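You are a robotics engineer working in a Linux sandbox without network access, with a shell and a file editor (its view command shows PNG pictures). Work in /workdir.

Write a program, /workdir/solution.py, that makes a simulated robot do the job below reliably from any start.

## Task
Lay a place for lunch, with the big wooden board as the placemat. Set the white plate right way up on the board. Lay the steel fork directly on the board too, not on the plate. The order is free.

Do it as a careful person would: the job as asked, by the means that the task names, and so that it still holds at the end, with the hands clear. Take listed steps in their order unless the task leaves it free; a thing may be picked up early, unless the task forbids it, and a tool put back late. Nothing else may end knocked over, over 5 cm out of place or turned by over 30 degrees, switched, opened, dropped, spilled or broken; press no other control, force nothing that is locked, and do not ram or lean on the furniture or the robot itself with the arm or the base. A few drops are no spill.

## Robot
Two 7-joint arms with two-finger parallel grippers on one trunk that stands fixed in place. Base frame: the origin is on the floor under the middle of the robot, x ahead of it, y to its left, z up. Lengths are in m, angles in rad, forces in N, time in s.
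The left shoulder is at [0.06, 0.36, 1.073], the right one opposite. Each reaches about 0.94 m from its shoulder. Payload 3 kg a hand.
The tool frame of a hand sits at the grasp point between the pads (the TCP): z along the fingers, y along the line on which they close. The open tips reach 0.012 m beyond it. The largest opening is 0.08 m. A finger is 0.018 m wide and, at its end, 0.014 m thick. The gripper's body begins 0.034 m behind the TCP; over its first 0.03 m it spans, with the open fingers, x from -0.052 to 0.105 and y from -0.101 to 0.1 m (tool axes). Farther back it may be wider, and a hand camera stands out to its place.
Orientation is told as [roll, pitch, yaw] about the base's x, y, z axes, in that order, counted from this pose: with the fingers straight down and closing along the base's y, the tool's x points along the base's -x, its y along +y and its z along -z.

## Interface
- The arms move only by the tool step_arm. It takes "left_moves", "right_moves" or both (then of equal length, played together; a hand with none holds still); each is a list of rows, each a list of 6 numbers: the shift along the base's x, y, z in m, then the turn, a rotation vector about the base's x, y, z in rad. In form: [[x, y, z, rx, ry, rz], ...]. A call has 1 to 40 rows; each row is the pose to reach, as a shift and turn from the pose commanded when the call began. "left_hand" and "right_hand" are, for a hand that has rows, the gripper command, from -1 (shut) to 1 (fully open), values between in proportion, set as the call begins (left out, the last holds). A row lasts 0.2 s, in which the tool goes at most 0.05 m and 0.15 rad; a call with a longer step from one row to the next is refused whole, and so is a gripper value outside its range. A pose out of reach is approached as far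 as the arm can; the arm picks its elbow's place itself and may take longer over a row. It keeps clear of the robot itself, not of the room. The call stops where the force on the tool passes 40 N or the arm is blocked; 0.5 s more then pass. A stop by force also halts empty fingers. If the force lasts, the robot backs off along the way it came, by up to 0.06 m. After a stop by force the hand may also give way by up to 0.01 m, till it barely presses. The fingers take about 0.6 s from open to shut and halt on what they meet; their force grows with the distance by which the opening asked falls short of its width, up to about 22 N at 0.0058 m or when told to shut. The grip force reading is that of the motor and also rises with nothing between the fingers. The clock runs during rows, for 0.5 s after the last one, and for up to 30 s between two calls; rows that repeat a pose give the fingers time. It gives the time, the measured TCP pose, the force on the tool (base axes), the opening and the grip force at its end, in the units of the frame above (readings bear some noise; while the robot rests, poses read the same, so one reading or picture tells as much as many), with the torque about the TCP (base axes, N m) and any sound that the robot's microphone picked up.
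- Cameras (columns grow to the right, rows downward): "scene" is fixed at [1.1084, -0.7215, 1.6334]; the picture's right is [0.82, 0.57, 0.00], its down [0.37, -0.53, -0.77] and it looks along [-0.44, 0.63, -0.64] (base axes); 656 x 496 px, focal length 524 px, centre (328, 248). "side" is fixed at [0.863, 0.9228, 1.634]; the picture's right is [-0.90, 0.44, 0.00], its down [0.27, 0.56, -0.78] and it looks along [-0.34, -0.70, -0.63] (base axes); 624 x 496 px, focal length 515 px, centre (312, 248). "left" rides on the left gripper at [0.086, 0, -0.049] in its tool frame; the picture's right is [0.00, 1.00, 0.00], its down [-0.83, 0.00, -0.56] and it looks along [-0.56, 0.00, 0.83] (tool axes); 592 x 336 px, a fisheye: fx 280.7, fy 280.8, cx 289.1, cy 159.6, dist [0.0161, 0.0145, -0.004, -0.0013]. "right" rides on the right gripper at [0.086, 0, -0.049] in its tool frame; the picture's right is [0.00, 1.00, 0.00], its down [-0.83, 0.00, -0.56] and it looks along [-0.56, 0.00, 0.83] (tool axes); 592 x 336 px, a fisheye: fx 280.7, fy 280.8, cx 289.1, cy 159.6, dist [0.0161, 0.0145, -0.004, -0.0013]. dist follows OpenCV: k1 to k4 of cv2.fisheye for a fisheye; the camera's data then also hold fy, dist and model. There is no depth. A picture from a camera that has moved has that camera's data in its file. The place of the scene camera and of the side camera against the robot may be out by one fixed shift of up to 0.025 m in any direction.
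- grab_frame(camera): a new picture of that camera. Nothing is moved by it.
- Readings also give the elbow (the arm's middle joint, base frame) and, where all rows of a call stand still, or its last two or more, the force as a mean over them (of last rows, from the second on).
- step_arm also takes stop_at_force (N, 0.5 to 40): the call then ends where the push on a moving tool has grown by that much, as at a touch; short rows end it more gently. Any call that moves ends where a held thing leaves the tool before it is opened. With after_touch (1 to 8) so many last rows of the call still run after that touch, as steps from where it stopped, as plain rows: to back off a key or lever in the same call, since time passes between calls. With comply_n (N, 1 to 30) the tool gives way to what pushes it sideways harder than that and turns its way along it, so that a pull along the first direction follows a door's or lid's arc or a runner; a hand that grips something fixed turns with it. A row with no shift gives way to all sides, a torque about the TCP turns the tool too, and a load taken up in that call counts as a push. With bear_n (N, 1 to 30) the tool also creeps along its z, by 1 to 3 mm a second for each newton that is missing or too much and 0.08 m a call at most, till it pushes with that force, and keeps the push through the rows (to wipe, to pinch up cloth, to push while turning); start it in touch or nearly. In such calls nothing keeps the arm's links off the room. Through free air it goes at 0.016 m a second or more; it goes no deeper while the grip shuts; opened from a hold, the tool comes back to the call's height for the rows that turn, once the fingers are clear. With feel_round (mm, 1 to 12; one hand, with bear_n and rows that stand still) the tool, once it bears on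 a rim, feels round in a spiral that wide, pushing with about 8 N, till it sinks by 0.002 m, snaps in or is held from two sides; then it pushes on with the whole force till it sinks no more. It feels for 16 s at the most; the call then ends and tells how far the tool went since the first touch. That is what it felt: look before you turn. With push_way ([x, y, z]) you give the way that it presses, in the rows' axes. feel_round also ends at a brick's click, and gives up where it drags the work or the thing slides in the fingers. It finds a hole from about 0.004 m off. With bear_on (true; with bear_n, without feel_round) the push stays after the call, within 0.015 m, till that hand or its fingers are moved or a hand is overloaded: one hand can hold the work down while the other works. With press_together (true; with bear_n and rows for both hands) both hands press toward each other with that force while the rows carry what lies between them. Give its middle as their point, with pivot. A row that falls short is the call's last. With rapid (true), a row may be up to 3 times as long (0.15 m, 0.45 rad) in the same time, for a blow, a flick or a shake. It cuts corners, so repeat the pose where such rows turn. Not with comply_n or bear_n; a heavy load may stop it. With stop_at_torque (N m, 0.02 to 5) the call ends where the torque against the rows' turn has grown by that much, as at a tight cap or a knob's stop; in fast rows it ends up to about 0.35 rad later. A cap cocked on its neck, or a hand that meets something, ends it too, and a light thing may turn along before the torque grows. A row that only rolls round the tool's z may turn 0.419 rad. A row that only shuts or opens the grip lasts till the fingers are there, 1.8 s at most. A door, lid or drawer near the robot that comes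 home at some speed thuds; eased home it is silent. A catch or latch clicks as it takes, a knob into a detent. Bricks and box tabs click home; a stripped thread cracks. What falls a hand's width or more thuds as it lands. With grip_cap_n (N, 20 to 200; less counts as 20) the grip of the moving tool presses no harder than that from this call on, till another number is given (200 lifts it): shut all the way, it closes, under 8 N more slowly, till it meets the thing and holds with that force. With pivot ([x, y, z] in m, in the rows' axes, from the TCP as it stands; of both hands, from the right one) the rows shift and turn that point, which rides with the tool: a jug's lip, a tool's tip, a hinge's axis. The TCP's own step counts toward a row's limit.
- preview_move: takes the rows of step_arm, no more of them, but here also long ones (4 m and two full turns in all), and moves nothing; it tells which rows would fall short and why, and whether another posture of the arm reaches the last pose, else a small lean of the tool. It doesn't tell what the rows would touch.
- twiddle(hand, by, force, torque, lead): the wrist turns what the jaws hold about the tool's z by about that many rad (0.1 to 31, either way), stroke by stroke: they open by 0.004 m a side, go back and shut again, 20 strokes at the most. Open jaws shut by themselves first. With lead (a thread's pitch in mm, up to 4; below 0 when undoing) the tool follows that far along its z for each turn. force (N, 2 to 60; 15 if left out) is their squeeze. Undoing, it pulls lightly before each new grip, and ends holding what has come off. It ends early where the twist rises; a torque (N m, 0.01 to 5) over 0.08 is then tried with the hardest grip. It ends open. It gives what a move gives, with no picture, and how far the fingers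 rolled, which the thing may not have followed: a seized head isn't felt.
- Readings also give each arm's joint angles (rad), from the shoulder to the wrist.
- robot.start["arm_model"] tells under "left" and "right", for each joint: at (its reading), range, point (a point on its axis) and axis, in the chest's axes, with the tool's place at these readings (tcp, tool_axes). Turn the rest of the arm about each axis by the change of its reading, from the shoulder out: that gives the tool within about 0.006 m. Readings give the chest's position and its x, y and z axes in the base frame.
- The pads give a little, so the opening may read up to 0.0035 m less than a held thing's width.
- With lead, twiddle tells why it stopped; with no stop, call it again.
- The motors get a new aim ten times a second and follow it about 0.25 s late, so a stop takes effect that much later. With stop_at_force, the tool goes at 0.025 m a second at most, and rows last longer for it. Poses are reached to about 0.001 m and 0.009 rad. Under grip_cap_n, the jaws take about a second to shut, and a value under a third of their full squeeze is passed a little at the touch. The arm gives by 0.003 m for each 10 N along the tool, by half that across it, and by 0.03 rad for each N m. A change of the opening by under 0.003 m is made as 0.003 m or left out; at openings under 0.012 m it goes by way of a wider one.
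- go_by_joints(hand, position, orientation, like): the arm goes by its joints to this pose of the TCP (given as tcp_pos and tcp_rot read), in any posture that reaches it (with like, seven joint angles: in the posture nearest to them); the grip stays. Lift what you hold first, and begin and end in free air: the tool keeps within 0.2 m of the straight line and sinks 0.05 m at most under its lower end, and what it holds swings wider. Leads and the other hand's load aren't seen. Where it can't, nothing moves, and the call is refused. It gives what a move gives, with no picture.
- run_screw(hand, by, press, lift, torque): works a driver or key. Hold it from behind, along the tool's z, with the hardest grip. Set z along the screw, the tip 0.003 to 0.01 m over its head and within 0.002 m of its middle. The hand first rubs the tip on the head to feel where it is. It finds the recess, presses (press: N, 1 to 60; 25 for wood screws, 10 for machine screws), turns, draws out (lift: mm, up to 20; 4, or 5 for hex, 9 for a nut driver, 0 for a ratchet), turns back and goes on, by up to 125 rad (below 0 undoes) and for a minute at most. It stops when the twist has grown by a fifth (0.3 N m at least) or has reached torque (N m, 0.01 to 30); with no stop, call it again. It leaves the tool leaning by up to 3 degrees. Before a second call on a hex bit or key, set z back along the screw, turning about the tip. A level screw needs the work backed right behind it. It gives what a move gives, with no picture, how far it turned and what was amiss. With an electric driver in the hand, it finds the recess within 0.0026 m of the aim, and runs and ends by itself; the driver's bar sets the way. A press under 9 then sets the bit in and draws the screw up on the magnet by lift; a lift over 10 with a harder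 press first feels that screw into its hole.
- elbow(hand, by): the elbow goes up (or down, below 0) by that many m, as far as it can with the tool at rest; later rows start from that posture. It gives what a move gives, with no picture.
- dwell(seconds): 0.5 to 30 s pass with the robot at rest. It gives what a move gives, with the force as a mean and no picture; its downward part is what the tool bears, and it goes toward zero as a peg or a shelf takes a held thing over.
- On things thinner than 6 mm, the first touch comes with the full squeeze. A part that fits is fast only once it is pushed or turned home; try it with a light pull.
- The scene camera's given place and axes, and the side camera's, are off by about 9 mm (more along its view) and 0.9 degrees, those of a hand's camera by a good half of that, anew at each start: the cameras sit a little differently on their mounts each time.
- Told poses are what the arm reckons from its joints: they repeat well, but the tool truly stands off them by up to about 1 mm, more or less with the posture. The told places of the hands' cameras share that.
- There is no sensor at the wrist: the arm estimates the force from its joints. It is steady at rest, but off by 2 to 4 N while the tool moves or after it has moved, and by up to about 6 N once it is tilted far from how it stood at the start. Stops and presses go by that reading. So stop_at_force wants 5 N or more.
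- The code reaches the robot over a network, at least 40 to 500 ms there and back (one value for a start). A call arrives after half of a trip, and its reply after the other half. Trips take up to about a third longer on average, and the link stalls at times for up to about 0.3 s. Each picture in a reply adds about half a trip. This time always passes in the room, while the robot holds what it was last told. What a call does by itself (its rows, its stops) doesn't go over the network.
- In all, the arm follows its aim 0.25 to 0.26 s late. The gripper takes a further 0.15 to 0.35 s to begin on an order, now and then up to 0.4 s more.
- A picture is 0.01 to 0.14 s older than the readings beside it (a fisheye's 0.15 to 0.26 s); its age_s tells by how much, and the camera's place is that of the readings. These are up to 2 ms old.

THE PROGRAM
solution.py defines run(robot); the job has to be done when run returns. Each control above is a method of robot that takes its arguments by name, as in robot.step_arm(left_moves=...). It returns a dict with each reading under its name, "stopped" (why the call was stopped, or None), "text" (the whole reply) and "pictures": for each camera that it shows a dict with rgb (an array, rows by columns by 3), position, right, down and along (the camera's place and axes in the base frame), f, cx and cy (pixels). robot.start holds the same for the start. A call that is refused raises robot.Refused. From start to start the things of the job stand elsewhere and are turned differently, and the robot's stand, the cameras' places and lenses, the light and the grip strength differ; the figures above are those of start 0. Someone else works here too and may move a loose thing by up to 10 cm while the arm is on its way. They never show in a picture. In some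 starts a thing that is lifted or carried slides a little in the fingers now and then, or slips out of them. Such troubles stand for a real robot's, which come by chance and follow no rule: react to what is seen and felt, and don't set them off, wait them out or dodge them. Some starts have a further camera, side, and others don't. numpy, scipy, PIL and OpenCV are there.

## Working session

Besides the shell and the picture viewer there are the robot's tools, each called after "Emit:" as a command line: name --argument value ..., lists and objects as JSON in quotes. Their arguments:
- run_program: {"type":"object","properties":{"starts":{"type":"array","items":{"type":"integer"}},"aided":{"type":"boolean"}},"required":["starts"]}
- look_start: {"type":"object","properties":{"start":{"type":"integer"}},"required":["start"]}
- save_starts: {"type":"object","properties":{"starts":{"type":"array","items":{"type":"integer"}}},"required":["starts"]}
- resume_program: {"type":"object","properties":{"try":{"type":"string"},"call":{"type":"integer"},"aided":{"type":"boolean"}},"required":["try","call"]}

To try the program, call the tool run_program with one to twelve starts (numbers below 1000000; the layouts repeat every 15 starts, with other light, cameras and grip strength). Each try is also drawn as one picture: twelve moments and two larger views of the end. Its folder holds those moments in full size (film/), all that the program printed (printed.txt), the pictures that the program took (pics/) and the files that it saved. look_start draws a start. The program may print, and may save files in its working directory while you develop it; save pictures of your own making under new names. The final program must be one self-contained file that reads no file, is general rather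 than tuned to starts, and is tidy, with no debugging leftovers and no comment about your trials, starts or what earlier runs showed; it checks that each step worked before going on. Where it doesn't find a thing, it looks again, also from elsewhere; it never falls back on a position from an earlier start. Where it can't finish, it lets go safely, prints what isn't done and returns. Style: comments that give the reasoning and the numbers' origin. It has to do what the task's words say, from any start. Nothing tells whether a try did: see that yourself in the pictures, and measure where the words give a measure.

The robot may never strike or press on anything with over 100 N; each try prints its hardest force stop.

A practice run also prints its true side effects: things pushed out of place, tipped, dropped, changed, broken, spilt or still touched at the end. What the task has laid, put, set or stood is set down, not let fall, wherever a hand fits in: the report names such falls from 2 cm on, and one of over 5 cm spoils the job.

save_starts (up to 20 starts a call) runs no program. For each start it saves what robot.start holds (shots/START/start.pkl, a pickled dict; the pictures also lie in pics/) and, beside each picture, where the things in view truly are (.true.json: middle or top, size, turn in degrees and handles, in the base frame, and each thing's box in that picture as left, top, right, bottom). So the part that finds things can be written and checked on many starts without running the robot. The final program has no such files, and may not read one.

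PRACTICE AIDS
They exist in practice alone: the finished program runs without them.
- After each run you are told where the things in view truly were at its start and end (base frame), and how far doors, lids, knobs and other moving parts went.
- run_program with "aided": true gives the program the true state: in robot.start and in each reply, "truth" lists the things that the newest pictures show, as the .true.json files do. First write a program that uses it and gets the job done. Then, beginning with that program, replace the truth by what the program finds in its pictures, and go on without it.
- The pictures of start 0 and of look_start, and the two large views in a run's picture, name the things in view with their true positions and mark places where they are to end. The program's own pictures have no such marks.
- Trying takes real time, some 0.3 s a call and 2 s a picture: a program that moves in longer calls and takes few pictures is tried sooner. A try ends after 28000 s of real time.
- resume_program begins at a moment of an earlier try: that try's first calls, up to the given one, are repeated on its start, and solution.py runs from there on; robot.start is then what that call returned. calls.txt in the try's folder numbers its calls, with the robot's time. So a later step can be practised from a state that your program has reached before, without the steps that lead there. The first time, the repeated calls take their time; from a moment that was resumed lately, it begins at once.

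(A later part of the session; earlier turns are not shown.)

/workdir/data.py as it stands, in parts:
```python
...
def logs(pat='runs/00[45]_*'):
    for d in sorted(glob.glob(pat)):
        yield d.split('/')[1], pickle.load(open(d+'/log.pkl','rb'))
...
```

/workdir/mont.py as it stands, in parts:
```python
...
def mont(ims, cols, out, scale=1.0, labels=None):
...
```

View /workdir/tmp/a.png

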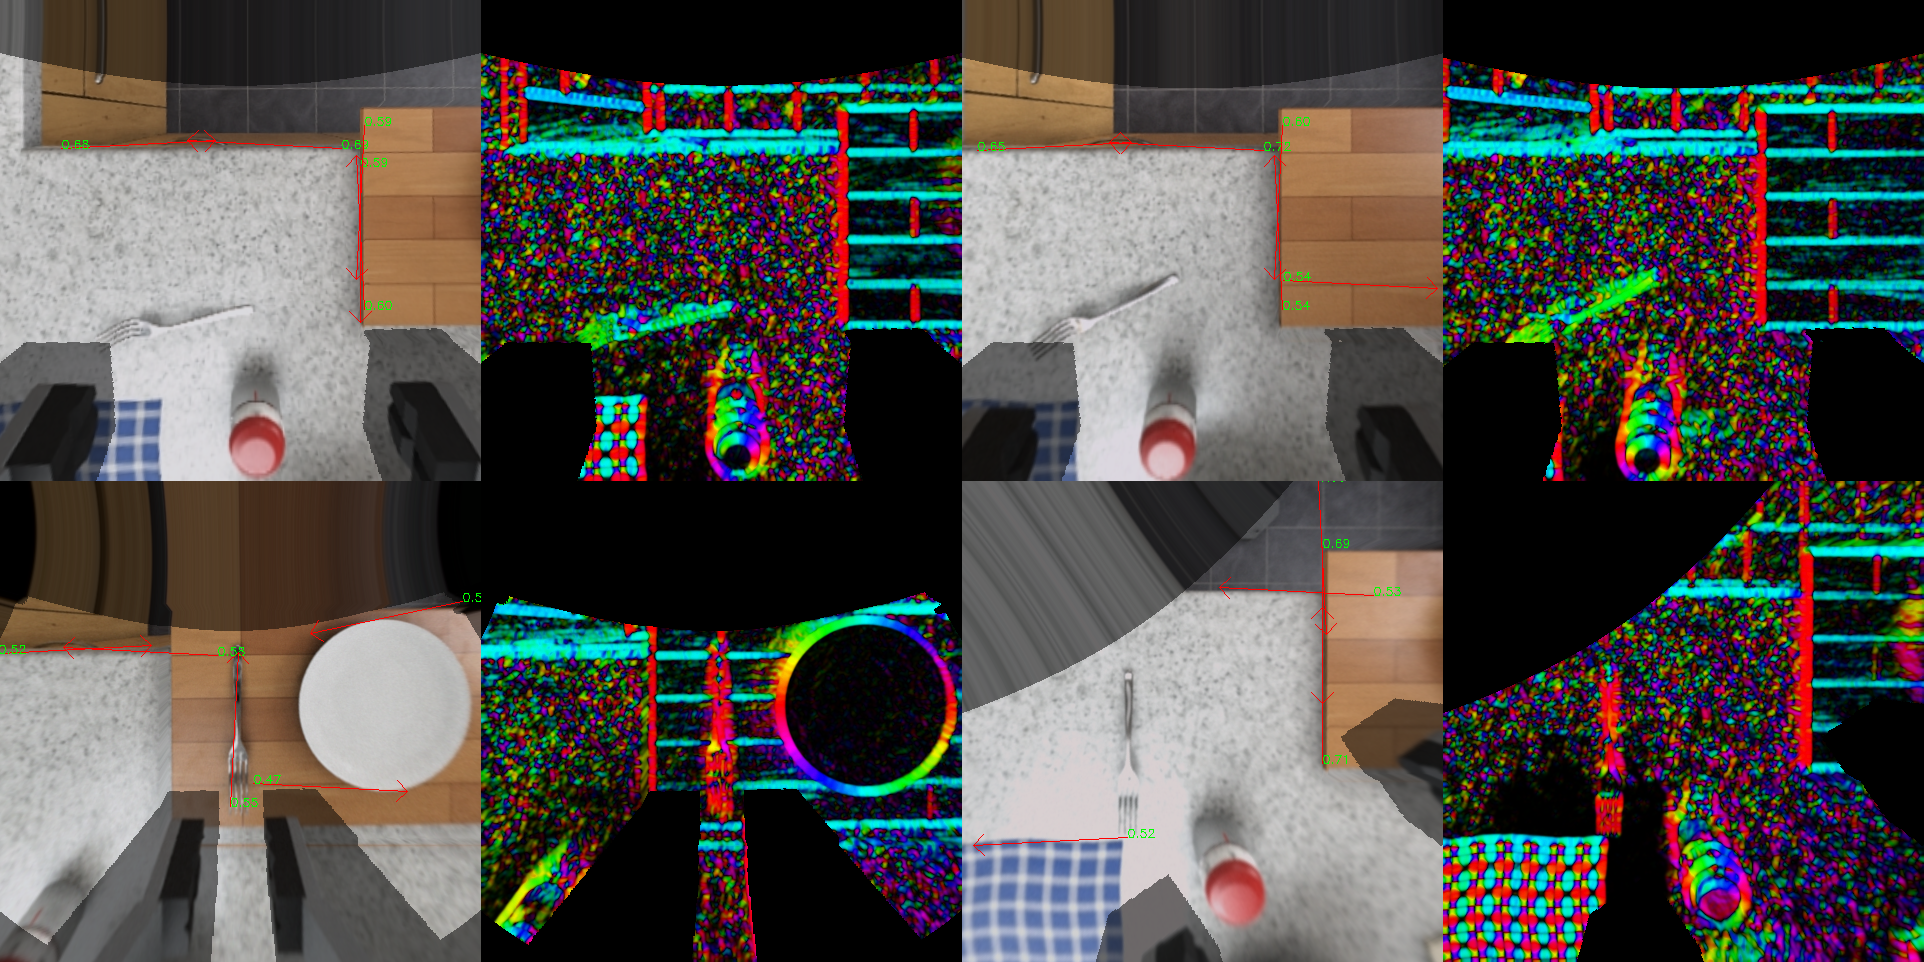

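```bash
cd /workdir && ls && ls runs | tail -30 && cat lib0.py && cat see1.py
```

```text
data.py
geo.py
kin.py
lib0.py
mont.py
pics
runs
see1.py
see2.py
shots
solution.py
start0
t1.py
t2.py
t3.py
t4.py
t5.py
tmp
002_start2
003_start2
004_start100
004_start101
004_start102
004_start103
004_start104
004_start105
005_start106
005_start107
005_start108
005_start109
005_start110
005_start111
005_start112
005_start113
005_start114
005_start115
005_start116
005_start117
import numpy as np, cv2, pickle, os
from scipy.spatial.transform import Rotation as Rot
np.set_printoptions(precision=4, suppress=True, linewidth=160)
R0 = np.diag([-1., 1., -1.])
def Rz(a): return Rot.from_rotvec([0,0,a]).as_matrix()
def Ry(a): return Rot.from_rotvec([0,a,0]).as_matrix()
def Rx(a): return Rot.from_rotvec([a,0,0]).as_matrix()
class Bot:
    def __init__(s, robot):
        s.r = robot; s.last = dict(robot.start); s.log=[]
    def upd(s, rep):
        s.last.update({k:v for k,v in rep.items()}); return rep
    def pose(s, h):
        return np.array(s.last[h+'_tcp_pos']), Rot.from_euler('xyz', s.last[h+'_tcp_rot']).as_matrix() @ R0
    def rows(s, h, p, R, step=0.04, turn=0.13):
        p0, Ra = s.pose(h)
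        d = np.array(p)-p0; w = Rot.from_matrix(R@Ra.T).as_rotvec()
        n = max(1,int(np.ceil(max(np.linalg.norm(d)/step, np.linalg.norm(w)/turn))))
        return [list(map(float,np.r_[d,w]*(i+1)/n)) for i in range(n)]
    def go(s, h, p, R, step=0.04, turn=0.13, hold=0, grip=None, **kw):
        rows = s.rows(h,p,R,step,turn); rows += [rows[-1]]*hold
        if grip is not None: kw[h+'_hand']=grip
        rep = s.upd(s.r.step_arm(**{h+'_moves':rows}, **kw)); s.show(h,rep); return rep
    def rel(s,h,d,n=1,hold=0,grip=None,w=(0,0,0),**kw):
        rows=[list(map(float,np.r_[d,w]*(i+1)/n)) for i in range(n)]; rows += [rows[-1]]*hold
        if grip is not None: kw[h+'_hand']=grip
        rep = s.upd(s.r.step_arm(**{h+'_moves':rows}, **kw)); s.show(h,rep); return rep
    def show(s,h,rep):
        print('t=%.1f'%rep['clock'],h,rep[h+'_tcp_pos'],rep[h+'_tcp_rot'],'F',rep[h+'_wrist_force'],'T',rep[h+'_ft_torque'],'w',rep[h+'_grip_width'],rep[h+'_grasp_force'],'stop',(rep["stopped"] or "")[:90], rep.get("sound",""))
    def grab(s, cam, tag=''):
        rep = s.r.grab_frame(camera=cam)
        pic = rep['pictures'][cam]
        s.log.append(dict(cam=cam,tag=tag,pic=pic,state={k:v for k,v in s.last.items() if k not in('pictures','text','truth')},truth=rep.get('truth')))
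        return rep
    def save(s): pickle.dump(s.log,open('log.pkl','wb'))
def thing(rep,name):
    t=rep['truth']
    if isinstance(t,dict): t=t.get('things',t)
    for x in t:
        if x['name']==name: return x
def side_R(th, sgn, yaw=0):
    z=np.array([np.cos(th),0,-np.sin(th)]); y=sgn*np.array([np.sin(th),0,np.cos(th)])
    return Rz(yaw)@np.c_[np.cross(y,z),y,z]
import itertools

import cv2
import numpy as np
from scipy.optimize import least_squares
from scipy.spatial.transform import Rotation

UP = np.array([0.0, 0.0, 1.0])


def turn(vector):
    return Rotation.from_rotvec(vector).as_matrix()


def unit(v):
    return v / np.linalg.norm(v, axis=-1, keepdims=True)


def heading(angle):
    return np.array([np.cos(angle), np.sin(angle), 0.0])


def wrap(angle):
    return (angle + np.pi) % (2 * np.pi) - np.pi


def blur(image, sigma):
    return cv2.GaussianBlur(image, (0, 0), sigma)


class View:
    """A picture with its camera. `mount` is that camera's error on its mount (shift and turn in
    its own axes), shared by all its pictures, so that a better estimate improves them all."""

    def __init__(self, name, picture, mount, opening=None):
        self.name, self.mount = name, mount
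        self.rgb = np.asarray(picture["rgb"], np.float32)[..., :3]
        self.told_place = np.array(picture["position"], float)
        axes = np.column_stack([picture[k] for k in ("right", "down", "along")])
        self.told_axes = Rotation.from_matrix(axes).as_matrix()
        self.focal = np.array([picture["f"], picture.get("fy", picture["f"])])
        self.centre = np.array([picture["cx"], picture["cy"]])
        self.dist = picture["dist"] if picture.get("model") == "fisheye" else None
        self.clear = np.ones(self.rgb.shape[:2], np.uint8)
        if opening is not None:
            self._mask_hand(opening)
        self._balance()

    def _balance(self):
        """Take the colour cast out: the palest unclipped pixels are counter, plate and robot."""
        pixels = self.rgb[self.clear > 0][::7]
        pixels = pixels[pixels.max(1) < np.percentile(pixels.max(1), 99.5) - 6]
        if len(pixels) > 100:
            white = np.median(pixels[pixels.min(1) >= np.percentile(pixels.min(1), 85)], 0) + 1
            self.rgb = self.rgb * (200 / white).astype(np.float32)

    def _mask_hand(self, opening):
        """Blank the lens's black corners and the fingers, with room for the mount's error."""
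        self.clear[cv2.dilate((self.rgb.max(2) < 4).astype(np.uint8), np.ones((9, 9))) > 0] = 0
        outline = [(-0.004, 0.017), (0.019, 0.017), (0.021, -0.004), (0.034, -0.018),
                   (0.034, -0.045), (0.004, -0.045), (-0.004, -0.012)]
        for side in (-1, 1):
            finger = [(x, side * (opening / 2 + y), z) for x in (-0.014, 0.014) for y, z in outline]
            pixels = self._pixels((np.array(finger) - CAMERA_PLACE) @ CAMERA_AXES)
            cv2.fillConvexPoly(self.clear, cv2.convexHull(pixels.astype(np.int32)), 0)

    def _bend(self, angle):
        k, a2 = self.dist, angle * angle
        return angle * (1 + a2 * (k[0] + a2 * (k[1] + a2 * (k[2] + a2 * k[3]))))

    def _pixels(self, local):
        if self.dist is None:
            return self.centre + self.focal * local[..., :2] / np.maximum(local[..., 2:], 1e-3)
        off = np.hypot(local[..., :1], local[..., 1:2]) + 1e-12
        angle = np.minimum(np.arctan2(off, local[..., 2:]), 1.5)
        return self.centre + self.focal * local[..., :2] * (self._bend(angle) / off)

    @property
    def place(self):
        return self.told_place + self.told_axes @ self.mount[:3]

    @property
    def axes(self):
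        return self.told_axes @ turn(self.mount[3:])

    def project(self, points):
        return self._pixels((points - self.place) @ self.axes)

    def cast(self, pixels, z):
        """Where the rays through these pixels meet the level plane at height z."""
        flat = (pixels - self.centre) / self.focal
        if self.dist is not None:
            bent = np.linalg.norm(flat, axis=-1, keepdims=True) + 1e-12
            angle = bent
            for _ in range(5):
                angle = angle + bent - self._bend(angle)
            flat = flat * np.tan(angle) / bent
        rays = np.concatenate([flat, np.ones_like(flat[..., :1])], -1) @ self.axes.T
        place = self.place
        return place + rays * (z - place[2]) / rays[..., 2:]

    def sample(self, points):
        """The colours seen at a 2-D array of points, and which of them are in the picture."""
        return self.at_pixels(self.project(points))

    def at_pixels(self, pixels):
        pixels = pixels.astype(np.float32)
        colours = cv2.remap(self.rgb, pixels, None, cv2.INTER_LINEAR, None, cv2.BORDER_REPLICATE)
        return colours, cv2.remap(self.clear, pixels, None, cv2.INTER_NEAREST) > 0


CAMERA_PLACE = np.array([0.086, 0.0, -0.049])
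CAMERA_AXES = np.array([[0.0, -0.83, -0.56], [1.0, 0.0, 0.0], [0.0, -0.56, 0.83]])


def grid(middle, half_x, half_y, step, yaw=0.0):
    """A level lattice of points round `middle`: rows run along `yaw`, columns across it."""
    along, across = (np.arange(-round(h / step), round(h / step) + 1) * step for h in (half_x, half_y))
    return (np.asarray(middle) + along[:, None, None] * heading(yaw)
            + across[None, :, None] * heading(yaw + np.pi / 2))


def saturation(rgb):
    return (rgb.max(-1) - rgb.min(-1)) / (rgb.max(-1) + 10)


def match_speckles(a, b, z, reach):
    """Pixel pairs of two views that show the same spot of the speckled counter at height z."""
    step, half = 0.0012, 14
    points = grid(np.r_[(a.place[:2] + b.place[:2]) / 2 + [0.08, 0], z], 0.3, 0.36, step)
    maps, usable = [], True
    for view in (a, b):
        rgb, seen = view.sample(points)
        grey = rgb.mean(2)
        maps.append(blur(grey, 1.0) - blur(grey, 4.0))
        # Flat rays smear the speckles; wood and the dark floor are not the counter.
        steep = unit(view.place - points)[..., 2] > 0.45
        usable = usable & seen & steep & (saturation(rgb) < 0.3) & (grey > 50)
    usable = cv2.erode(usable.astype(np.uint8), np.ones((2 * half + 1,) * 2))
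    wide = half + round(reach / step)
    in_a, in_b = [], []
    for i, j in itertools.product(*(range(wide, n - wide, 16) for n in usable.shape)):
        if not usable[i, j]:
            continue
        patch = maps[0][i - half:i + half + 1, j - half:j + half + 1]
        fit = cv2.matchTemplate(maps[1][i - wide:i + wide + 1, j - wide:j + wide + 1], patch,
                                cv2.TM_CCOEFF_NORMED)
        r, c = np.unravel_index(fit.argmax(), fit.shape)
        if fit[r, c] < 0.6 or min(r, c) < 1 or max(r, c) > len(fit) - 2:
            continue
        lines = np.array([fit[r - 1:r + 2, c], fit[r, c - 1:c + 2]])
        bend = 2 * lines[:, 1] - lines[:, 0] - lines[:, 2]
        if bend.min() < 0.03:  # an edge, which slides along itself
            continue
        shift = np.array([r, c]) + (lines[:, 2] - lines[:, 0]) / (2 * bend) - (wide - half)
        in_a.append(points[i, j])
        in_b.append(points[i, j] + np.r_[shift * step, 0])
    if len(in_a) < 8:
        return None
    return a, b, a.project(np.array(in_a)), b.project(np.array(in_b))


def fit_mount(matches, mount, z, z_spread):
    """Set `mount` so that matched pixels meet on one level plane; return its height and the
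    number of matches that agree."""
    spread = np.r_[[0.004] * 3, [0.007] * 3, z_spread]

    def misses(x):
        mount[:] = x[:6]
        return np.concatenate([(a.cast(pa, z + x[6]) - b.cast(pb, z + x[6]))[:, :2]
                               for a, b, pa, pb in matches])

    x = np.r_[mount, 0.0]
    for tolerance in (0.006, 0.003, 0.0015, 0.001, 0.001):
        weight = 1 / (1 + (misses(x) ** 2).sum(1, keepdims=True) / tolerance ** 2)
        x = least_squares(lambda x: np.r_[(misses(x) * weight).ravel() / 0.003, x / spread], x,
                          x_scale=spread).x
    return z + x[6], int((np.linalg.norm(misses(x), axis=1) < 0.0015).sum())
```

```bash
cd /workdir && cat see2.py && cat data.py && cat mont.py && cat t4.py
```

```text
from see1 import *

BOARD_LENGTH, BOARD_DEPTH, BOARD_THICK = 0.455, 0.282, 0.018
PLATE_RADIUS, PLATE_HEIGHT = 0.0995, 0.020


def fit_outline(views, outline, channel, contrast, x, spread, reaches):
    """Move the parameters x till `outline(x, view)`, a dense chain of points, lies on the edges
    that `channel` of the pictures shows. Returns x and the share of the chain that found one."""
    start, x, share = np.array(x, float), np.array(x, float), 0.0
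    for reach in reaches:
        offsets = np.arange(-reach - 1, reach + 1.1, 0.5)
        found = []
        for view in views:
            chain = view.project(outline(x, view))
            normals = unit(np.gradient(chain, axis=0)[:, ::-1] * [1, -1] + 1e-9)
            rgb, seen = view.at_pixels(chain[:, None] + offsets[:, None] * normals[:, None])
            # Averaging along the chain keeps the outline and wipes out the counter's speckles.
            strips = cv2.GaussianBlur(channel(rgb), (0, 0), 1.0, sigmaY=3.0)
            slope = np.abs(strips[:, 4:] - strips[:, :-4])
            edge = chain + offsets[2:-2][slope.argmax(1), None] * normals
            seen = seen.all(1) & (slope.max(1) > contrast)
            found.append((view, edge[seen], normals[seen], seen))

        def misses(x):
            return np.concatenate([((view.project(outline(x, view)[seen]) - edge) * normals).sum(1)
                                   for view, edge, normals, seen in found])

        if len(misses(x)) < 40:
            return x, 0.0
        for tolerance in (reach, reach / 2, reach / 4):
            weight = 1 / (1 + (misses(x) / max(tolerance, 0.8)) ** 2)
            x = least_squares(lambda x: np.r_[misses(x) * weight / 3, (x - start) / spread], x,
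                              x_scale=spread).x
        share = float(np.mean(np.abs(misses(x)) < 1.3))
    return x, share


def woodness(rgb):
    """1 on wood, 0 on grey things: the board's red exceeds its blue by over half of their mean."""
    return np.clip((rgb[..., 0] - rgb[..., 2]) / (rgb[..., 0] + rgb[..., 2] + 15) / 0.22 - 0.2, 0, 1)


def paleness(rgb):
    """1 on the counter and the plate, shaded or not; 0 on wood, colours and the dark floor."""
    return np.clip((0.5 - saturation(rgb)) / 0.35, 0, 1) * np.clip((rgb.mean(-1) - 60) / 35, 0, 1)


def lightness(rgb):
    return np.log(rgb.mean(-1) + 25)


class Board:
    """The middle of the board's top, and the heading of its depth, away from the robot."""

    def __init__(self, middle, yaw):
        self.middle, self.yaw = np.array(middle, float), wrap(2 * yaw) / 2
        self.back, self.left = heading(self.yaw), heading(self.yaw + np.pi / 2)

    def local(self, points):
        return (points - self.middle) @ np.column_stack([self.back, self.left])

    def inset(self, points):
        """How far inside the board's edge the points lie; negative outside."""
        return (np.array([BOARD_DEPTH, BOARD_LENGTH]) / 2 - np.abs(self.local(points))).min(-1)

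    def silhouette(self, view):
        """The edges as this camera sees them: of a side that faces it, the lower one."""
        chains = []
        for k in range(4):
            out, along = heading(self.yaw + k * np.pi / 2), heading(self.yaw + (k + 1) * np.pi / 2)
            away, length = (BOARD_DEPTH, BOARD_LENGTH)[::1 if k % 2 == 0 else -1]
            middle = self.middle + out * away / 2
            middle = middle - UP * BOARD_THICK * ((view.told_place - middle) @ out > 0)
            chains.append(middle + np.outer(np.linspace(-0.48, 0.48, 70) * length, along))
        return np.concatenate(chains)


def find_board(views, counter_z):
    """The board-sized rectangle that is orange inside and not outside, fitted to its edges."""
    step, top = 0.006, counter_z + BOARD_THICK
    points = grid([0.8, 0.0, top], 0.55, 0.85, step)
    total, count = 0.0, 0.0
    for view in views:
        rgb, seen = view.sample(points)
        seen &= unit(view.place - points)[..., 2] > 0.4
        total, count = total + seen * np.array([woodness(rgb), paleness(rgb)]), count + seen
    wood, pale = (total / np.maximum(count, 1)).astype(np.float32)
    best = (-1.0, None)
    for yaw in np.radians(np.arange(-90, 90, 3)):
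        inset = Board([0, 0, 0], yaw).inset(grid([0, 0, 0], 0.3, 0.3, step))
        inside, outside = (inset > 0) & (inset < 0.04), (inset < 0) & (inset > -0.03)
        score = (cv2.filter2D(wood, -1, inside / inside.sum())
                 + cv2.filter2D(pale - wood, -1, outside / outside.sum()))
        at = np.unravel_index(score.argmax(), score.shape)
        if score[at] > best[0]:
            best = (score[at], np.r_[points[at][:2], yaw])
    x, share = fit_outline(views, lambda x, view: Board([x[0], x[1], top], x[2]).silhouette(view),
                           paleness, 0.2, best[1], [0.02, 0.02, 0.05], (12, 6, 3))
    board = Board([x[0], x[1], top], x[2]); board.q = (best[0], share)
    return board


class Plate:
    """The middle of the rim's circle, and the plate's upward normal."""

    def __init__(self, middle, lean=(0.0, 0.0)):
        self.middle, self.lean = np.array(middle, float), np.array(lean, float)
        self.axes = turn(np.r_[lean, 0.0])

    def rim(self, radius=PLATE_RADIUS):
        angles = np.linspace(0, 2 * np.pi, 200, endpoint=False)
        return self.middle + radius * np.column_stack([np.cos(angles), np.sin(angles)]) @ self.axes[:, :2].T


def spot_plate(view, counter_z):
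    """The best plate-sized ring round a smooth, pale disc in one view, at any likely height."""
    step, z = 0.002, counter_z + 0.05
    points = grid(np.r_[view.place[:2] + 0.15 * view.axes[:2, 2], z], 0.36, 0.45, step)
    rgb, seen = view.sample(points)
    seen &= unit(view.place - points)[..., 2] > 0.4
    light = lightness(rgb)
    gy, gx = np.gradient(blur(light, 0.8))
    # Edge directions as doubled angles, so that both polarities count and speckles cancel.
    doubled = [blur(part, 1.3) * seen for part in (gx * gx - gy * gy, 2 * gx * gy)]
    strength = blur(gx * gx + gy * gy, 1.3) + 0.006 ** 2
    rough = np.abs(blur(light, 1.0) - blur(light, 2.5))
    pale = (saturation(rgb) < 0.22) & (rgb.mean(2) > 0.45 * np.percentile(rgb.mean(2)[seen], 80))
    plain = np.where(seen, pale * np.exp(-(rough / 0.008) ** 2), 0.3).astype(np.float32)
    best = (-1.0, None)
    for height in counter_z + np.arange(0.015, 0.125, 0.004):
        # A ring at another height shows in this plane as a ring of another size.
        scale = (view.place[2] - z) / (view.place[2] - height)
        radius = PLATE_RADIUS * scale / step
        r, c = np.mgrid[-int(radius) - 3:int(radius) + 4, -int(radius) - 3:int(radius) + 4]
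        ring = np.maximum(1 - np.abs(np.hypot(r, c) - radius) / 1.5, 0)
        disc = np.hypot(r, c) < 0.92 * radius
        angle = 2 * np.arctan2(r, c)
        edges = sum(cv2.filter2D(part / strength, -1, ring * f(angle) / ring.sum())
                    for part, f in zip(doubled, (np.cos, np.sin)))
        score = edges * cv2.filter2D(plain, -1, disc / disc.sum())
        at = np.unravel_index(score.argmax(), score.shape)
        if score[at] > best[0]:
            best = (float(score[at]), Plate(view.place + (points[at] - view.place) / scale))
    return best


def fit_plate(views, plate, reaches=(8, 4, 2.5)):
    x, share = fit_outline(views, lambda x, view: Plate(x[:3], x[3:5]).rim(x[5]), lightness, 0.015,
                           np.r_[plate.middle, plate.lean, PLATE_RADIUS],
                           [0.02, 0.02, 0.02, 0.06, 0.06, 0.0005], reaches)
    p = Plate(x[:3], x[3:5]); p.r = x[5]
    return p, share


# The fork, measured in close pictures. Along it from its middle towards the tines (m): the
# half width, and the height of its top over what it lies on.
FORK_ALONG = np.array([-0.097, -0.055, -0.027, 0.012, 0.022, 0.042, 0.055, 0.075, 0.097])
FORK_HALF = np.array([0.005, 0.0052, 0.004, 0.0026, 0.0035, 0.012, 0.0122, 0.012, 0.011])
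FORK_HIGH = np.array([0.003, 0.006, 0.008, 0.010, 0.009, 0.003, 0.003, 0.008, 0.021])
TINE_PITCH = 0.0068


def edge_field(rgb, seen, sigma):
    """Edge directions as doubled angles, so that both polarities count and speckles cancel.
    The two parts have length 1 on a clean edge and fade out on faint ones."""
    gy, gx = np.gradient(blur(np.log(rgb + 25), 0.8), axis=(0, 1))
    xx, yy, xy = (blur((a * b).mean(2), sigma) for a, b in ((gx, gx), (gy, gy), (gx, gy)))
    strength = xx + yy + 0.012 ** 2
    return (xx - yy) / strength * seen, 2 * xy / strength * seen


def fork_parts(s, t):
    """Masks over (along, across) coordinates: handle, neck, the head's two sides, surroundings."""
    beyond = np.abs(t) - np.interp(s, FORK_ALONG, FORK_HALF)
    body = (beyond < 0.001) & (np.abs(s) < 0.095)
    head = body & (s > 0.05) & (np.abs(t) > 0.002)
    parts = [body & (s < -0.04), body & (s >= -0.04) & (s < 0.02), head & (t > 0), head & (t < 0),
             ((beyond > 0.005) & (beyond < 0.014) & (np.abs(s) < 0.1))
             | ((s < -0.104) & (s > -0.13) & (beyond < 0.014))]
    return [(part / part.sum()).astype(np.float32) for part in parts]


def fork_candidates(view, floor):
    step = 0.00125
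    points = grid(np.r_[view.place[:2] + (view.place[2] - floor.counter_z) * view.axes[:2, 2], floor.counter_z + 0.008],
                  0.3, 0.3, step)
    points[..., 2] = floor.height(points) + 0.008
    rgb, seen = view.sample(points)
    seen &= unit(view.place - points)[..., 2] > 0.4
    field = [cv2.resize(blur(part, 0.7), None, None, 0.5, 0.5, cv2.INTER_AREA) for part in edge_field(rgb, seen, 1.3)]
    ground = cv2.resize(np.maximum(paleness(rgb), points[..., 2] > floor.counter_z + 0.02) + 0.6 * ~seen, field[0].shape[::-1], interpolation=cv2.INTER_AREA)
    ground = np.minimum(ground, 1).astype(np.float32)
    offsets = grid([0, 0, 0], 0.135, 0.135, 2 * step)
    found = []
    for yaw in np.radians(np.arange(0, 360, 3)):
        parts = fork_parts(offsets @ heading(yaw), offsets @ heading(yaw + np.pi / 2))
        lengthwise = field[0] * np.float32(np.cos(2 * yaw)) - field[1] * np.float32(np.sin(2 * yaw))
        *body, around = (cv2.filter2D(lengthwise, -1, part, borderType=cv2.BORDER_CONSTANT) for part in parts)
        score = (np.mean(body, 0) + np.min(body, 0)) / 2 - np.maximum(around, 0)
        score *= cv2.filter2D(ground, -1, parts[-1]) > 0.5
        i, j = np.unravel_index(score.argmax(), score.shape)
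        found.append((float(score[i, j]), points[2 * i, 2 * j, :2] + step / 2, yaw))
    found.sort(key=lambda c: -c[0])
    kept = []
    for c in found:
        if all(np.linalg.norm(c[1] - k[1]) > 0.03 or abs(wrap(c[2] - k[2])) > 0.3 for k in kept):
            kept.append(c)
    return kept[:5]


class Floor:
    def __init__(self, counter_z, board):
        self.counter_z, self.board = counter_z, board

    def height(self, points):
        return self.counter_z + BOARD_THICK * np.clip(self.board.inset(points) / 0.01 + 1, 0, 1)
import pickle,glob,numpy as np
from lib0 import *
def logs(pat='runs/00[45]_*'):
    for d in sorted(glob.glob(pat)):
        yield d.split('/')[1], pickle.load(open(d+'/log.pkl','rb'))
def T(e,name):
    for t in e['truth'] or []:
        if t['name']==name: return t
def pose(e,h):
    s=e['state']; return np.array(s[h+'_tcp_pos']), Rot.from_euler('xyz', s[h+'_tcp_rot']).as_matrix() @ R0
def views(L,M,tags,mounts):
    return [M.View(e['cam'],e['pic'],mounts[e['cam']],e['state'].get(e['cam']+'_grip_width')) for t in tags for e in [x for x in L if x['tag']==t][:1]]
import cv2, numpy as np, sys
def mont(ims, cols, out, scale=1.0, labels=None):
    ims=[cv2.imread(i) if isinstance(i,str) else i for i in ims]
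    if scale!=1: ims=[cv2.resize(i,None,fx=scale,fy=scale,interpolation=cv2.INTER_AREA if scale<1 else cv2.INTER_CUBIC) for i in ims]
    h=max(i.shape[0] for i in ims); w=max(i.shape[1] for i in ims)
    rows=(len(ims)+cols-1)//cols
    M=np.zeros((rows*h,cols*w,3),np.uint8)
    for k,i in enumerate(ims):
        if i.ndim==2: i=cv2.cvtColor(i,cv2.COLOR_GRAY2BGR)
        r,c=divmod(k,cols); M[r*h:r*h+i.shape[0],c*w:c*w+i.shape[1]]=i
        if labels: cv2.putText(M,str(labels[k]),(c*w+4,r*h+16),0,0.55,(0,255,255),2)
    cv2.imwrite(out,M)
if __name__=='__main__':
    mont(sys.argv[4:],int(sys.argv[2]),sys.argv[1],float(sys.argv[3]),labels=[a.split('/')[-1][:14] if 'shots' not in a else a.split('/')[1] for a in sys.argv[4:]])
from data import *
import see2 as M, time
mm=pickle.load(open('tmp/mounts.pkl','rb'))
for n,L in logs():
    o=n[-3:]; B=np.array(T(L[1],'large chopping board')['centre']); fl=M.Floor(0.91,M.Board([B[0],B[1],0.928],0))
    for t in('f_first','f_over','f_top','f_done'):
        for e in [e for e in L if e['tag']==t][:1]:
            f=T(e,'fork'); v=views(L,M,[t],mm[n])[0]; t0=time.time()
            C=M.fork_candidates(v,fl); good=[f and np.linalg.norm(c[1]-f['centre'][:2])<0.025 and abs(M.wrap(c[2]-np.radians(f['yaw'])))<0.15 for c in C]
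            o+=f" {t[2:]} {max([c[0] for c,g in zip(C,good) if g],default=0):.2f}/{max([c[0] for c,g in zip(C,good) if not g],default=0):.2f}"
    print(o,'%.1fs'%(time.time()-t0))
```

```bash
cd /workdir && sed -n '/^def run/,$p' solution.py | head -220; cat kin.py
```

```text
def run(robot):
    b=Bot(robot)
    try: job(b,robot)
    finally: b.save()
def job(b,robot):
    for t in robot.start['truth']: K[t['name']]=t
    B=np.array(K['large chopping board']['centre']); P=np.array(K['side plate']['centre'])
    home,_=b.pose('right')
    b.go('right',[min(B[0]-0.05,0.68),B[1]-0.33,1.2],Ry(0.15)@R0,hold=1); see(b,'right','f_first')
    b.go('left',[min(B[0]-0.07,0.64),B[1]+0.12,1.2],Rz(-0.3)@Ry(0.2)@R0,hold=1); see(b,'left','board')
    b.go('left',P+[-0.1,-0.03,0.21],Ry(0.1)@R0,hold=1); see(b,'left','p_over')
    for k in range(3):
        P=np.array(K['side plate']['centre'])
        b.go('left',P+[-0.04,0.06,0.16],Rz(-1.2)@R0,hold=1); see(b,'left','p_top')
        th=np.radians(28); yaw=0.2
        R=side_R(th,1,yaw); u=Rz(yaw)@[1,0,0]
        G=P-0.1*u+[0,0,0.009]+0.011*R[:,2]
        b.go('left',G-0.05*R[:,2]+[0,0,0.11],R,hold=1,grip=0.0); see(b,'left','p_side1'); print(b.last['left_joint angles'])
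        b.go('left',G-0.045*R[:,2]+[0,0,0.0],R,hold=1); see(b,'left','p_side2')
        if np.linalg.norm(P-K['side plate']['centre'])<0.003: break
        b.go('left',G-0.05*R[:,2]+[0,0,0.11],R,hold=1,grip=1.0)
    b.go('left',G,R,step=0.015,hold=2); see(b,'left','p_in');  print(b.last['left_joint angles'])
    b.rel('left',[0,0,0],grip=-1,hold=5)
    b.rel('left',[0,0,0.06],n=7,hold=2); see(b,'left','p_lift')
    R2=side_R(th,1,0); B=np.array(K['large chopping board']['centre'])
    T=np.array([B[0]-0.141+0.014,B[1]+0.03,0.928+0.018])+0.011*R2[:,2]
    M=(G+T)/2; M[2]=G[2]+0.06
    if b.last['left_grip_width']>0.002:
        b.go('left',M,R2,step=0.02,hold=1); see(b,'left','p_mid')
    if b.last['left_grip_width']>0.002:
        b.go('left',[T[0],T[1],G[2]+0.02],R2,step=0.02,hold=1); see(b,'left','p_above'); see(b,'right','r_above'); see(b,'scene','s_above')
        B=np.array(K['large chopping board']['centre'])
        T=np.array([B[0]-0.141+0.014,B[1]+0.03,0.928+0.018])+0.011*R2[:,2]
    if b.last['left_grip_width']>0.002:
        b.go('left',T+[0,0,0.03],R2,step=0.015,hold=3); see(b,'left','p_low')
        b.rel('left',[0,0,-0.035],n=10,stop_at_force=6)
        b.rel('left',0.006*R2[:,1],n=3,grip=-0.6,hold=3)
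    else: print('LOST PLATE'); see(b,'scene','lost')
    b.rel('left',[-0.06,0,0.0],n=8,hold=1); see(b,'left','p_out')
    b.rel('left',[0,0,0.15],n=4,grip=1)
    b.go('left',[min(B[0]-0.07,0.64),B[1]+0.12,1.2],Rz(-0.3)@Ry(0.2)@R0,hold=1); see(b,'left','board2'); see(b,'left','board2')
    b.go('left',[0.45,0.42,1.2],R0)
    b.go('right',[min(B[0]+0.02,0.75),B[1]-0.42,1.13],Rz(0.6)@R0,hold=1); see(b,'right','f_over')
    b.yaw=0.6
    for k in range(3):
        if fork(b): break
def fork(b):
    for k in range(3):
        f=K['fork']; H=np.array(f['handles'][0]); psi=np.radians(f['yaw']); end=0
        if psi<-1.7: psi+=np.pi; end=np.pi
        goz(b,'right',np.r_[H[:2],1.03],psi,right_hand=0.2); see(b,'right','f_top')
        H=np.array(K['fork']['handles'][0])
        goz(b,'right',np.r_[H[:2],0.96],psi); see(b,'right','f_low')
        if np.linalg.norm(H-K['fork']['handles'][0])<0.004 and abs(f['yaw']-K['fork']['yaw'])<4: break
        b.rel('right',[0,0,0.07],n=2)
    b.rel('right',[0,0,-0.045],n=12,stop_at_force=6)
    b.rel('right',[0,0,0.0025],n=1)
    b.rel('right',[0,0,0],grip=-1,hold=5); see(b,'right','f_shut')
    b.rel('right',[0,0,0.06],n=5,hold=1); see(b,'right','f_lift')
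    B=np.array(K['large chopping board']['centre'])
    T=B+[-0.027,-0.14,0.06]
    if b.last['right_grip_width']>0.002:
        goz(b,'right',T,end); see(b,'right','f_above')
    if b.last['right_grip_width']>0.002:
        b.rel('right',[0,0,-0.025],n=3)
        b.rel('right',[0,0,-0.03],n=8,stop_at_force=6)
        b.rel('right',[0,0,0.002],grip=-0.3,hold=4)
    else:
        print('LOST FORK'); b.rel('right',[0,0,0.08],n=4,grip=1,hold=1); see(b,'right','f_lost'); return False
    b.rel('right',[0,0,0.12],n=5,grip=-0.3,hold=1); see(b,'right','f_done'); see(b,'scene','end')
    return True
import numpy as np, pickle
from lib0 import *
from scipy.optimize import least_squares
S=pickle.load(open('shots/2/start.pkl','rb'))
def fk(h,q,S=S):
    m=S['arm_model'][h]; R=np.eye(3); t=np.zeros(3); pts=[]
    for i in range(7):
        p=np.array(m['point'][i]); a=np.array(m['axis'][i]); a=a/np.linalg.norm(a)
        pts.append(R@p+t+S['chest position'])
        Ri=Rot.from_rotvec(a*(q[i]-m['at'][i])).as_matrix()
        t=t+R@(p-Ri@p); R=R@Ri
    return R@np.array(m['tcp'])+t+S['chest position'], R@np.array(m['tool_axes']).T, pts
def ik(h,p,R,q0,w=0.003):
    m=S['arm_model'][h]; lo,hi=np.array(m['range']).T
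    def res(q):
        a,b,_=fk(h,q)
        u=(q-(lo+hi)/2)/((hi-lo)/2)
        return np.r_[a-p,0.3*Rot.from_matrix(b@R.T).as_rotvec(),w*u**3]
    r=least_squares(res,np.clip(q0,lo+1e-3,hi-1e-3),bounds=(lo,hi))
    return r.x,np.linalg.norm(r.fun[:6]),np.min(np.r_[r.x-lo,hi-r.x])
if __name__=='__main__':
    np.set_printoptions(precision=2)
    print(fk('left',[0.709, -0.234, -0.726, 2.386, -2.848, 0.22, 1.145])[0])
    rng=np.random.default_rng(0)
    for name,p in (('grasp',[0.68,0.35,0.987]),('pre',[0.53,0.3,1.05]),('place',[0.6,-0.08,0.95])):
      for sgn in (1,-1):
        sols=[]
        for k in range(14):
            q0=np.array([0,0,0,2.2,0,0.5,0])+rng.normal(size=7)*[0.6,0.5,0.6,0.2,1.5,0.5,1.2]
            q,e,mg=ik('left',np.array(p),side_R(np.radians(28),sgn),q0)
            if e<2e-3 and not any(np.abs(q-s).max()<0.2 for s in sols):
                sols.append(q); print(name,sgn,q,'margin %.2f'%mg,'elbow',fk('left',q)[2][3],'wrist',fk('left',q)[2][5])
```

```bash
cd /workdir && cat t1.py t3.py t5.py; sed -n '/^K/,/^def run/p' solution.py; ls runs/005_start106 runs/005_start106/pics | head -50
```

```text
from data import *
import see2 as M, itertools, time, sys
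np.set_printoptions(precision=1)
out={}
for n,L in logs():
    o=n[-3:]; out[n]=mounts={k:np.zeros(6) for k in('left','right','scene','side')}
    for h,tags in(('left',('board','p_over','p_top','p_side1')),('right',('f_first','f_over','f_top'))):
        V=views(L,M,tags,mounts); z=0.91
        for reach in(0.025,0.006):
            m=[x for a,b in itertools.combinations(V,2) for x in [M.match_speckles(a,b,z,reach)] if x]
            z,k=M.fit_mount(m,mounts[h],z,0.01 if h=='left' else 0.0005)
        o+=f' {k}'
    B=np.array(T(L[1],'large chopping board')['centre']); P=np.array(T(views and [e for e in L if e['tag']=='p_top'][0],'side plate')['centre'])+[0,0,0.01]
    for tags in(('board',),('f_over','board2')):
        b=M.find_board(views(L,M,tags,mounts),0.91); o+=f' |B {(b.middle-B)[:2]*1000} {np.degrees(b.yaw):.1f} {b.q[0]:.2f} {b.q[1]:.2f}'
    for t in('board','p_over','p_top'):
        s,p=M.spot_plate(views(L,M,[t],mounts)[0],0.91); o+=f' |{s:.2f} {np.linalg.norm(p.middle-P)*1000:.0f}'
    o+=' neg %.2f'%M.spot_plate(views(L,M,['f_first' if n>'005' else 'f_top'],mounts)[0],0.91)[0]
    p,sh=M.fit_plate(views(L,M,['p_over','p_top','p_side1'],mounts),p); o+=f' |P {(p.middle-P)*1000} {np.degrees(p.lean)} {p.r*1000:.1f} {sh:.2f}'
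    print(o)
pickle.dump(out,open('tmp/mounts.pkl','wb'))
from data import *
import see2 as M, time
np.set_printoptions(precision=0)
o=''
for s in range(20):
    S=pickle.load(open(f'shots/{s}/start.pkl','rb')); import json
    B=[t for t in json.load(open(f'shots/{s}/pics/000_scene.true.json'))['things'] if 'board' in t['name']][0]['centre']
    for c in('scene','side'):
        b=M.find_board([M.View(c,S['pictures'][c],np.zeros(6))],0.91); o+=f'{np.linalg.norm((b.middle-B)[:2])*1000:.0f}/{b.q[0]:.2f}/{b.q[1]:.1f} '
print(o)
mm=pickle.load(open('tmp/mounts.pkl','rb'))
for n,L in logs():
    o=n[-3:]; B=np.array(T(L[1],'large chopping board')['centre'])
    for tags in(('board',),('f_first' if n>'005' else 'f_over',),('board2',)):
        b=M.find_board(views(L,M,tags,mm[n]),0.91); o+=f' |{(b.middle-B)[:2]*1000} {np.degrees(b.yaw):.1f} {b.q[0]:.2f} {b.q[1]:.2f}'
    print(o)
from data import *
import see2 as M, cv2
from mont import mont
mm=pickle.load(open('tmp/mounts.pkl','rb')); ims=[]
for n,L in logs():
    for k,t in(('103','f_over'),('107','f_first'),('111','f_over'),('109','f_done')):
        if n[-3:]!=k: continue
        v=views(L,M,[t],mm[n])[0]; B=np.array(T(L[1],'large chopping board')['centre']); fl=M.Floor(0.91,M.Board([B[0],B[1],0.928],0))
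        pts=M.grid(np.r_[v.place[:2]+(v.place[2]-0.91)*v.axes[:2,2],0.918],0.3,0.3,0.00125); pts[...,2]=fl.height(pts)+0.008
        rgb,seen=v.sample(pts); seen&=M.unit(v.place-pts)[...,2]>0.4
        im=np.clip(rgb*(0.5+0.5*seen[...,None]),0,255).astype(np.uint8)[...,::-1].copy()
        a,b=M.edge_field(rgb,seen,1.3)
        hsv=np.dstack([(np.arctan2(b,a)%(2*np.pi))*90/np.pi,255+0*a,np.hypot(a,b)*255]).astype(np.uint8)
        for c in M.fork_candidates(v,fl):
            q=[((c[1]+s*M.heading(c[2])[:2]-pts[0,0,:2])/0.00125)[::-1].astype(int) for s in(-0.097,0.097)]
            cv2.arrowedLine(im,tuple(q[0]),tuple(q[1]),(0,0,255),1); cv2.putText(im,'%.2f'%c[0],tuple(q[0]),0,0.4,(0,255,0))
        ims+=[im,cv2.cvtColor(hsv,cv2.COLOR_HSV2BGR)]
mont(ims,4,'tmp/a.png')
K={}
def see(b,cam,tag):
    rep=b.grab(cam,tag); ch=[]
    for t in rep['truth']:
        o=K.get(t['name']); K[t['name']]=t
        if o and 'yaw' in t and (np.linalg.norm(np.subtract(o['centre'],t['centre']))>0.002 or abs(o['tilt']-t['tilt'])>1): ch.append((t['name'],t['centre'],t['yaw'],t['tilt']))
    print('  see',tag,ch); return ch
def goz(b,h,p,yaw,**kw):
    p0,Ra=b.pose(h); y0=b.yaw
    n=max(1,int(np.ceil(max(np.linalg.norm(p-p0)/0.035,abs(yaw-y0)/0.13))))
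    rows=[]
    for i in range(1,n+1): rows.append(list(map(float,np.r_[(p-p0)*i/n,0,0,(yaw-y0)*i/n])))
    rep=b.upd(b.r.step_arm(**{h+'_moves':rows+[rows[-1]]},**kw)); b.show(h,rep); b.yaw=yaw
def run(robot):
runs/005_start106:
calls.txt
film
film.png
log.pkl
out.txt
pics
printed.txt
solution.py

runs/005_start106/pics:
000_left.json
000_left.png
000_right.json
000_right.png
000_scene.json
000_scene.png
000_side.json
000_side.png
002_right.json
002_right.png
005_left.json
005_left.png
007_left.json
007_left.png
010_left.json
010_left.png
012_left.json
012_left.png
014_left.json
014_left.png
017_left.json
017_left.png
020_left.json
020_left.png
021_scene.json
021_scene.png
023_left.json
023_left.png
027_left.json
027_left.png
028_left.json
028_left.png
032_right.json
032_right.png
034_right.json
034_right.png
037_right.json
037_right.png
042_right.json
```

View /workdir/start0/pics/000_scene.png

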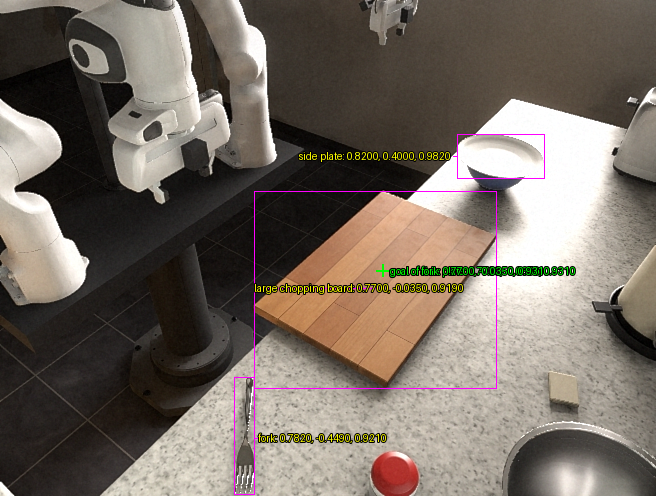

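```bash
cd /workdir && cat > t6.py <<'E'
from data import *
from mont import mont
ims=[];lab=[]
for n,L in logs('runs/005_*'):
    if n[-3:] in('107','111','114'):
        for t in('f_first','f_over','f_top','board'):
            e=[e for e in L if e['tag']==t][0]; ims.append(np.asarray(e['pic']['rgb'])[...,::-1].copy()); lab.append(n[-3:]+t)
mont(ims,4,'tmp/a.png',0.8,lab)
E
python t6.py
```

```text
(no output)
```

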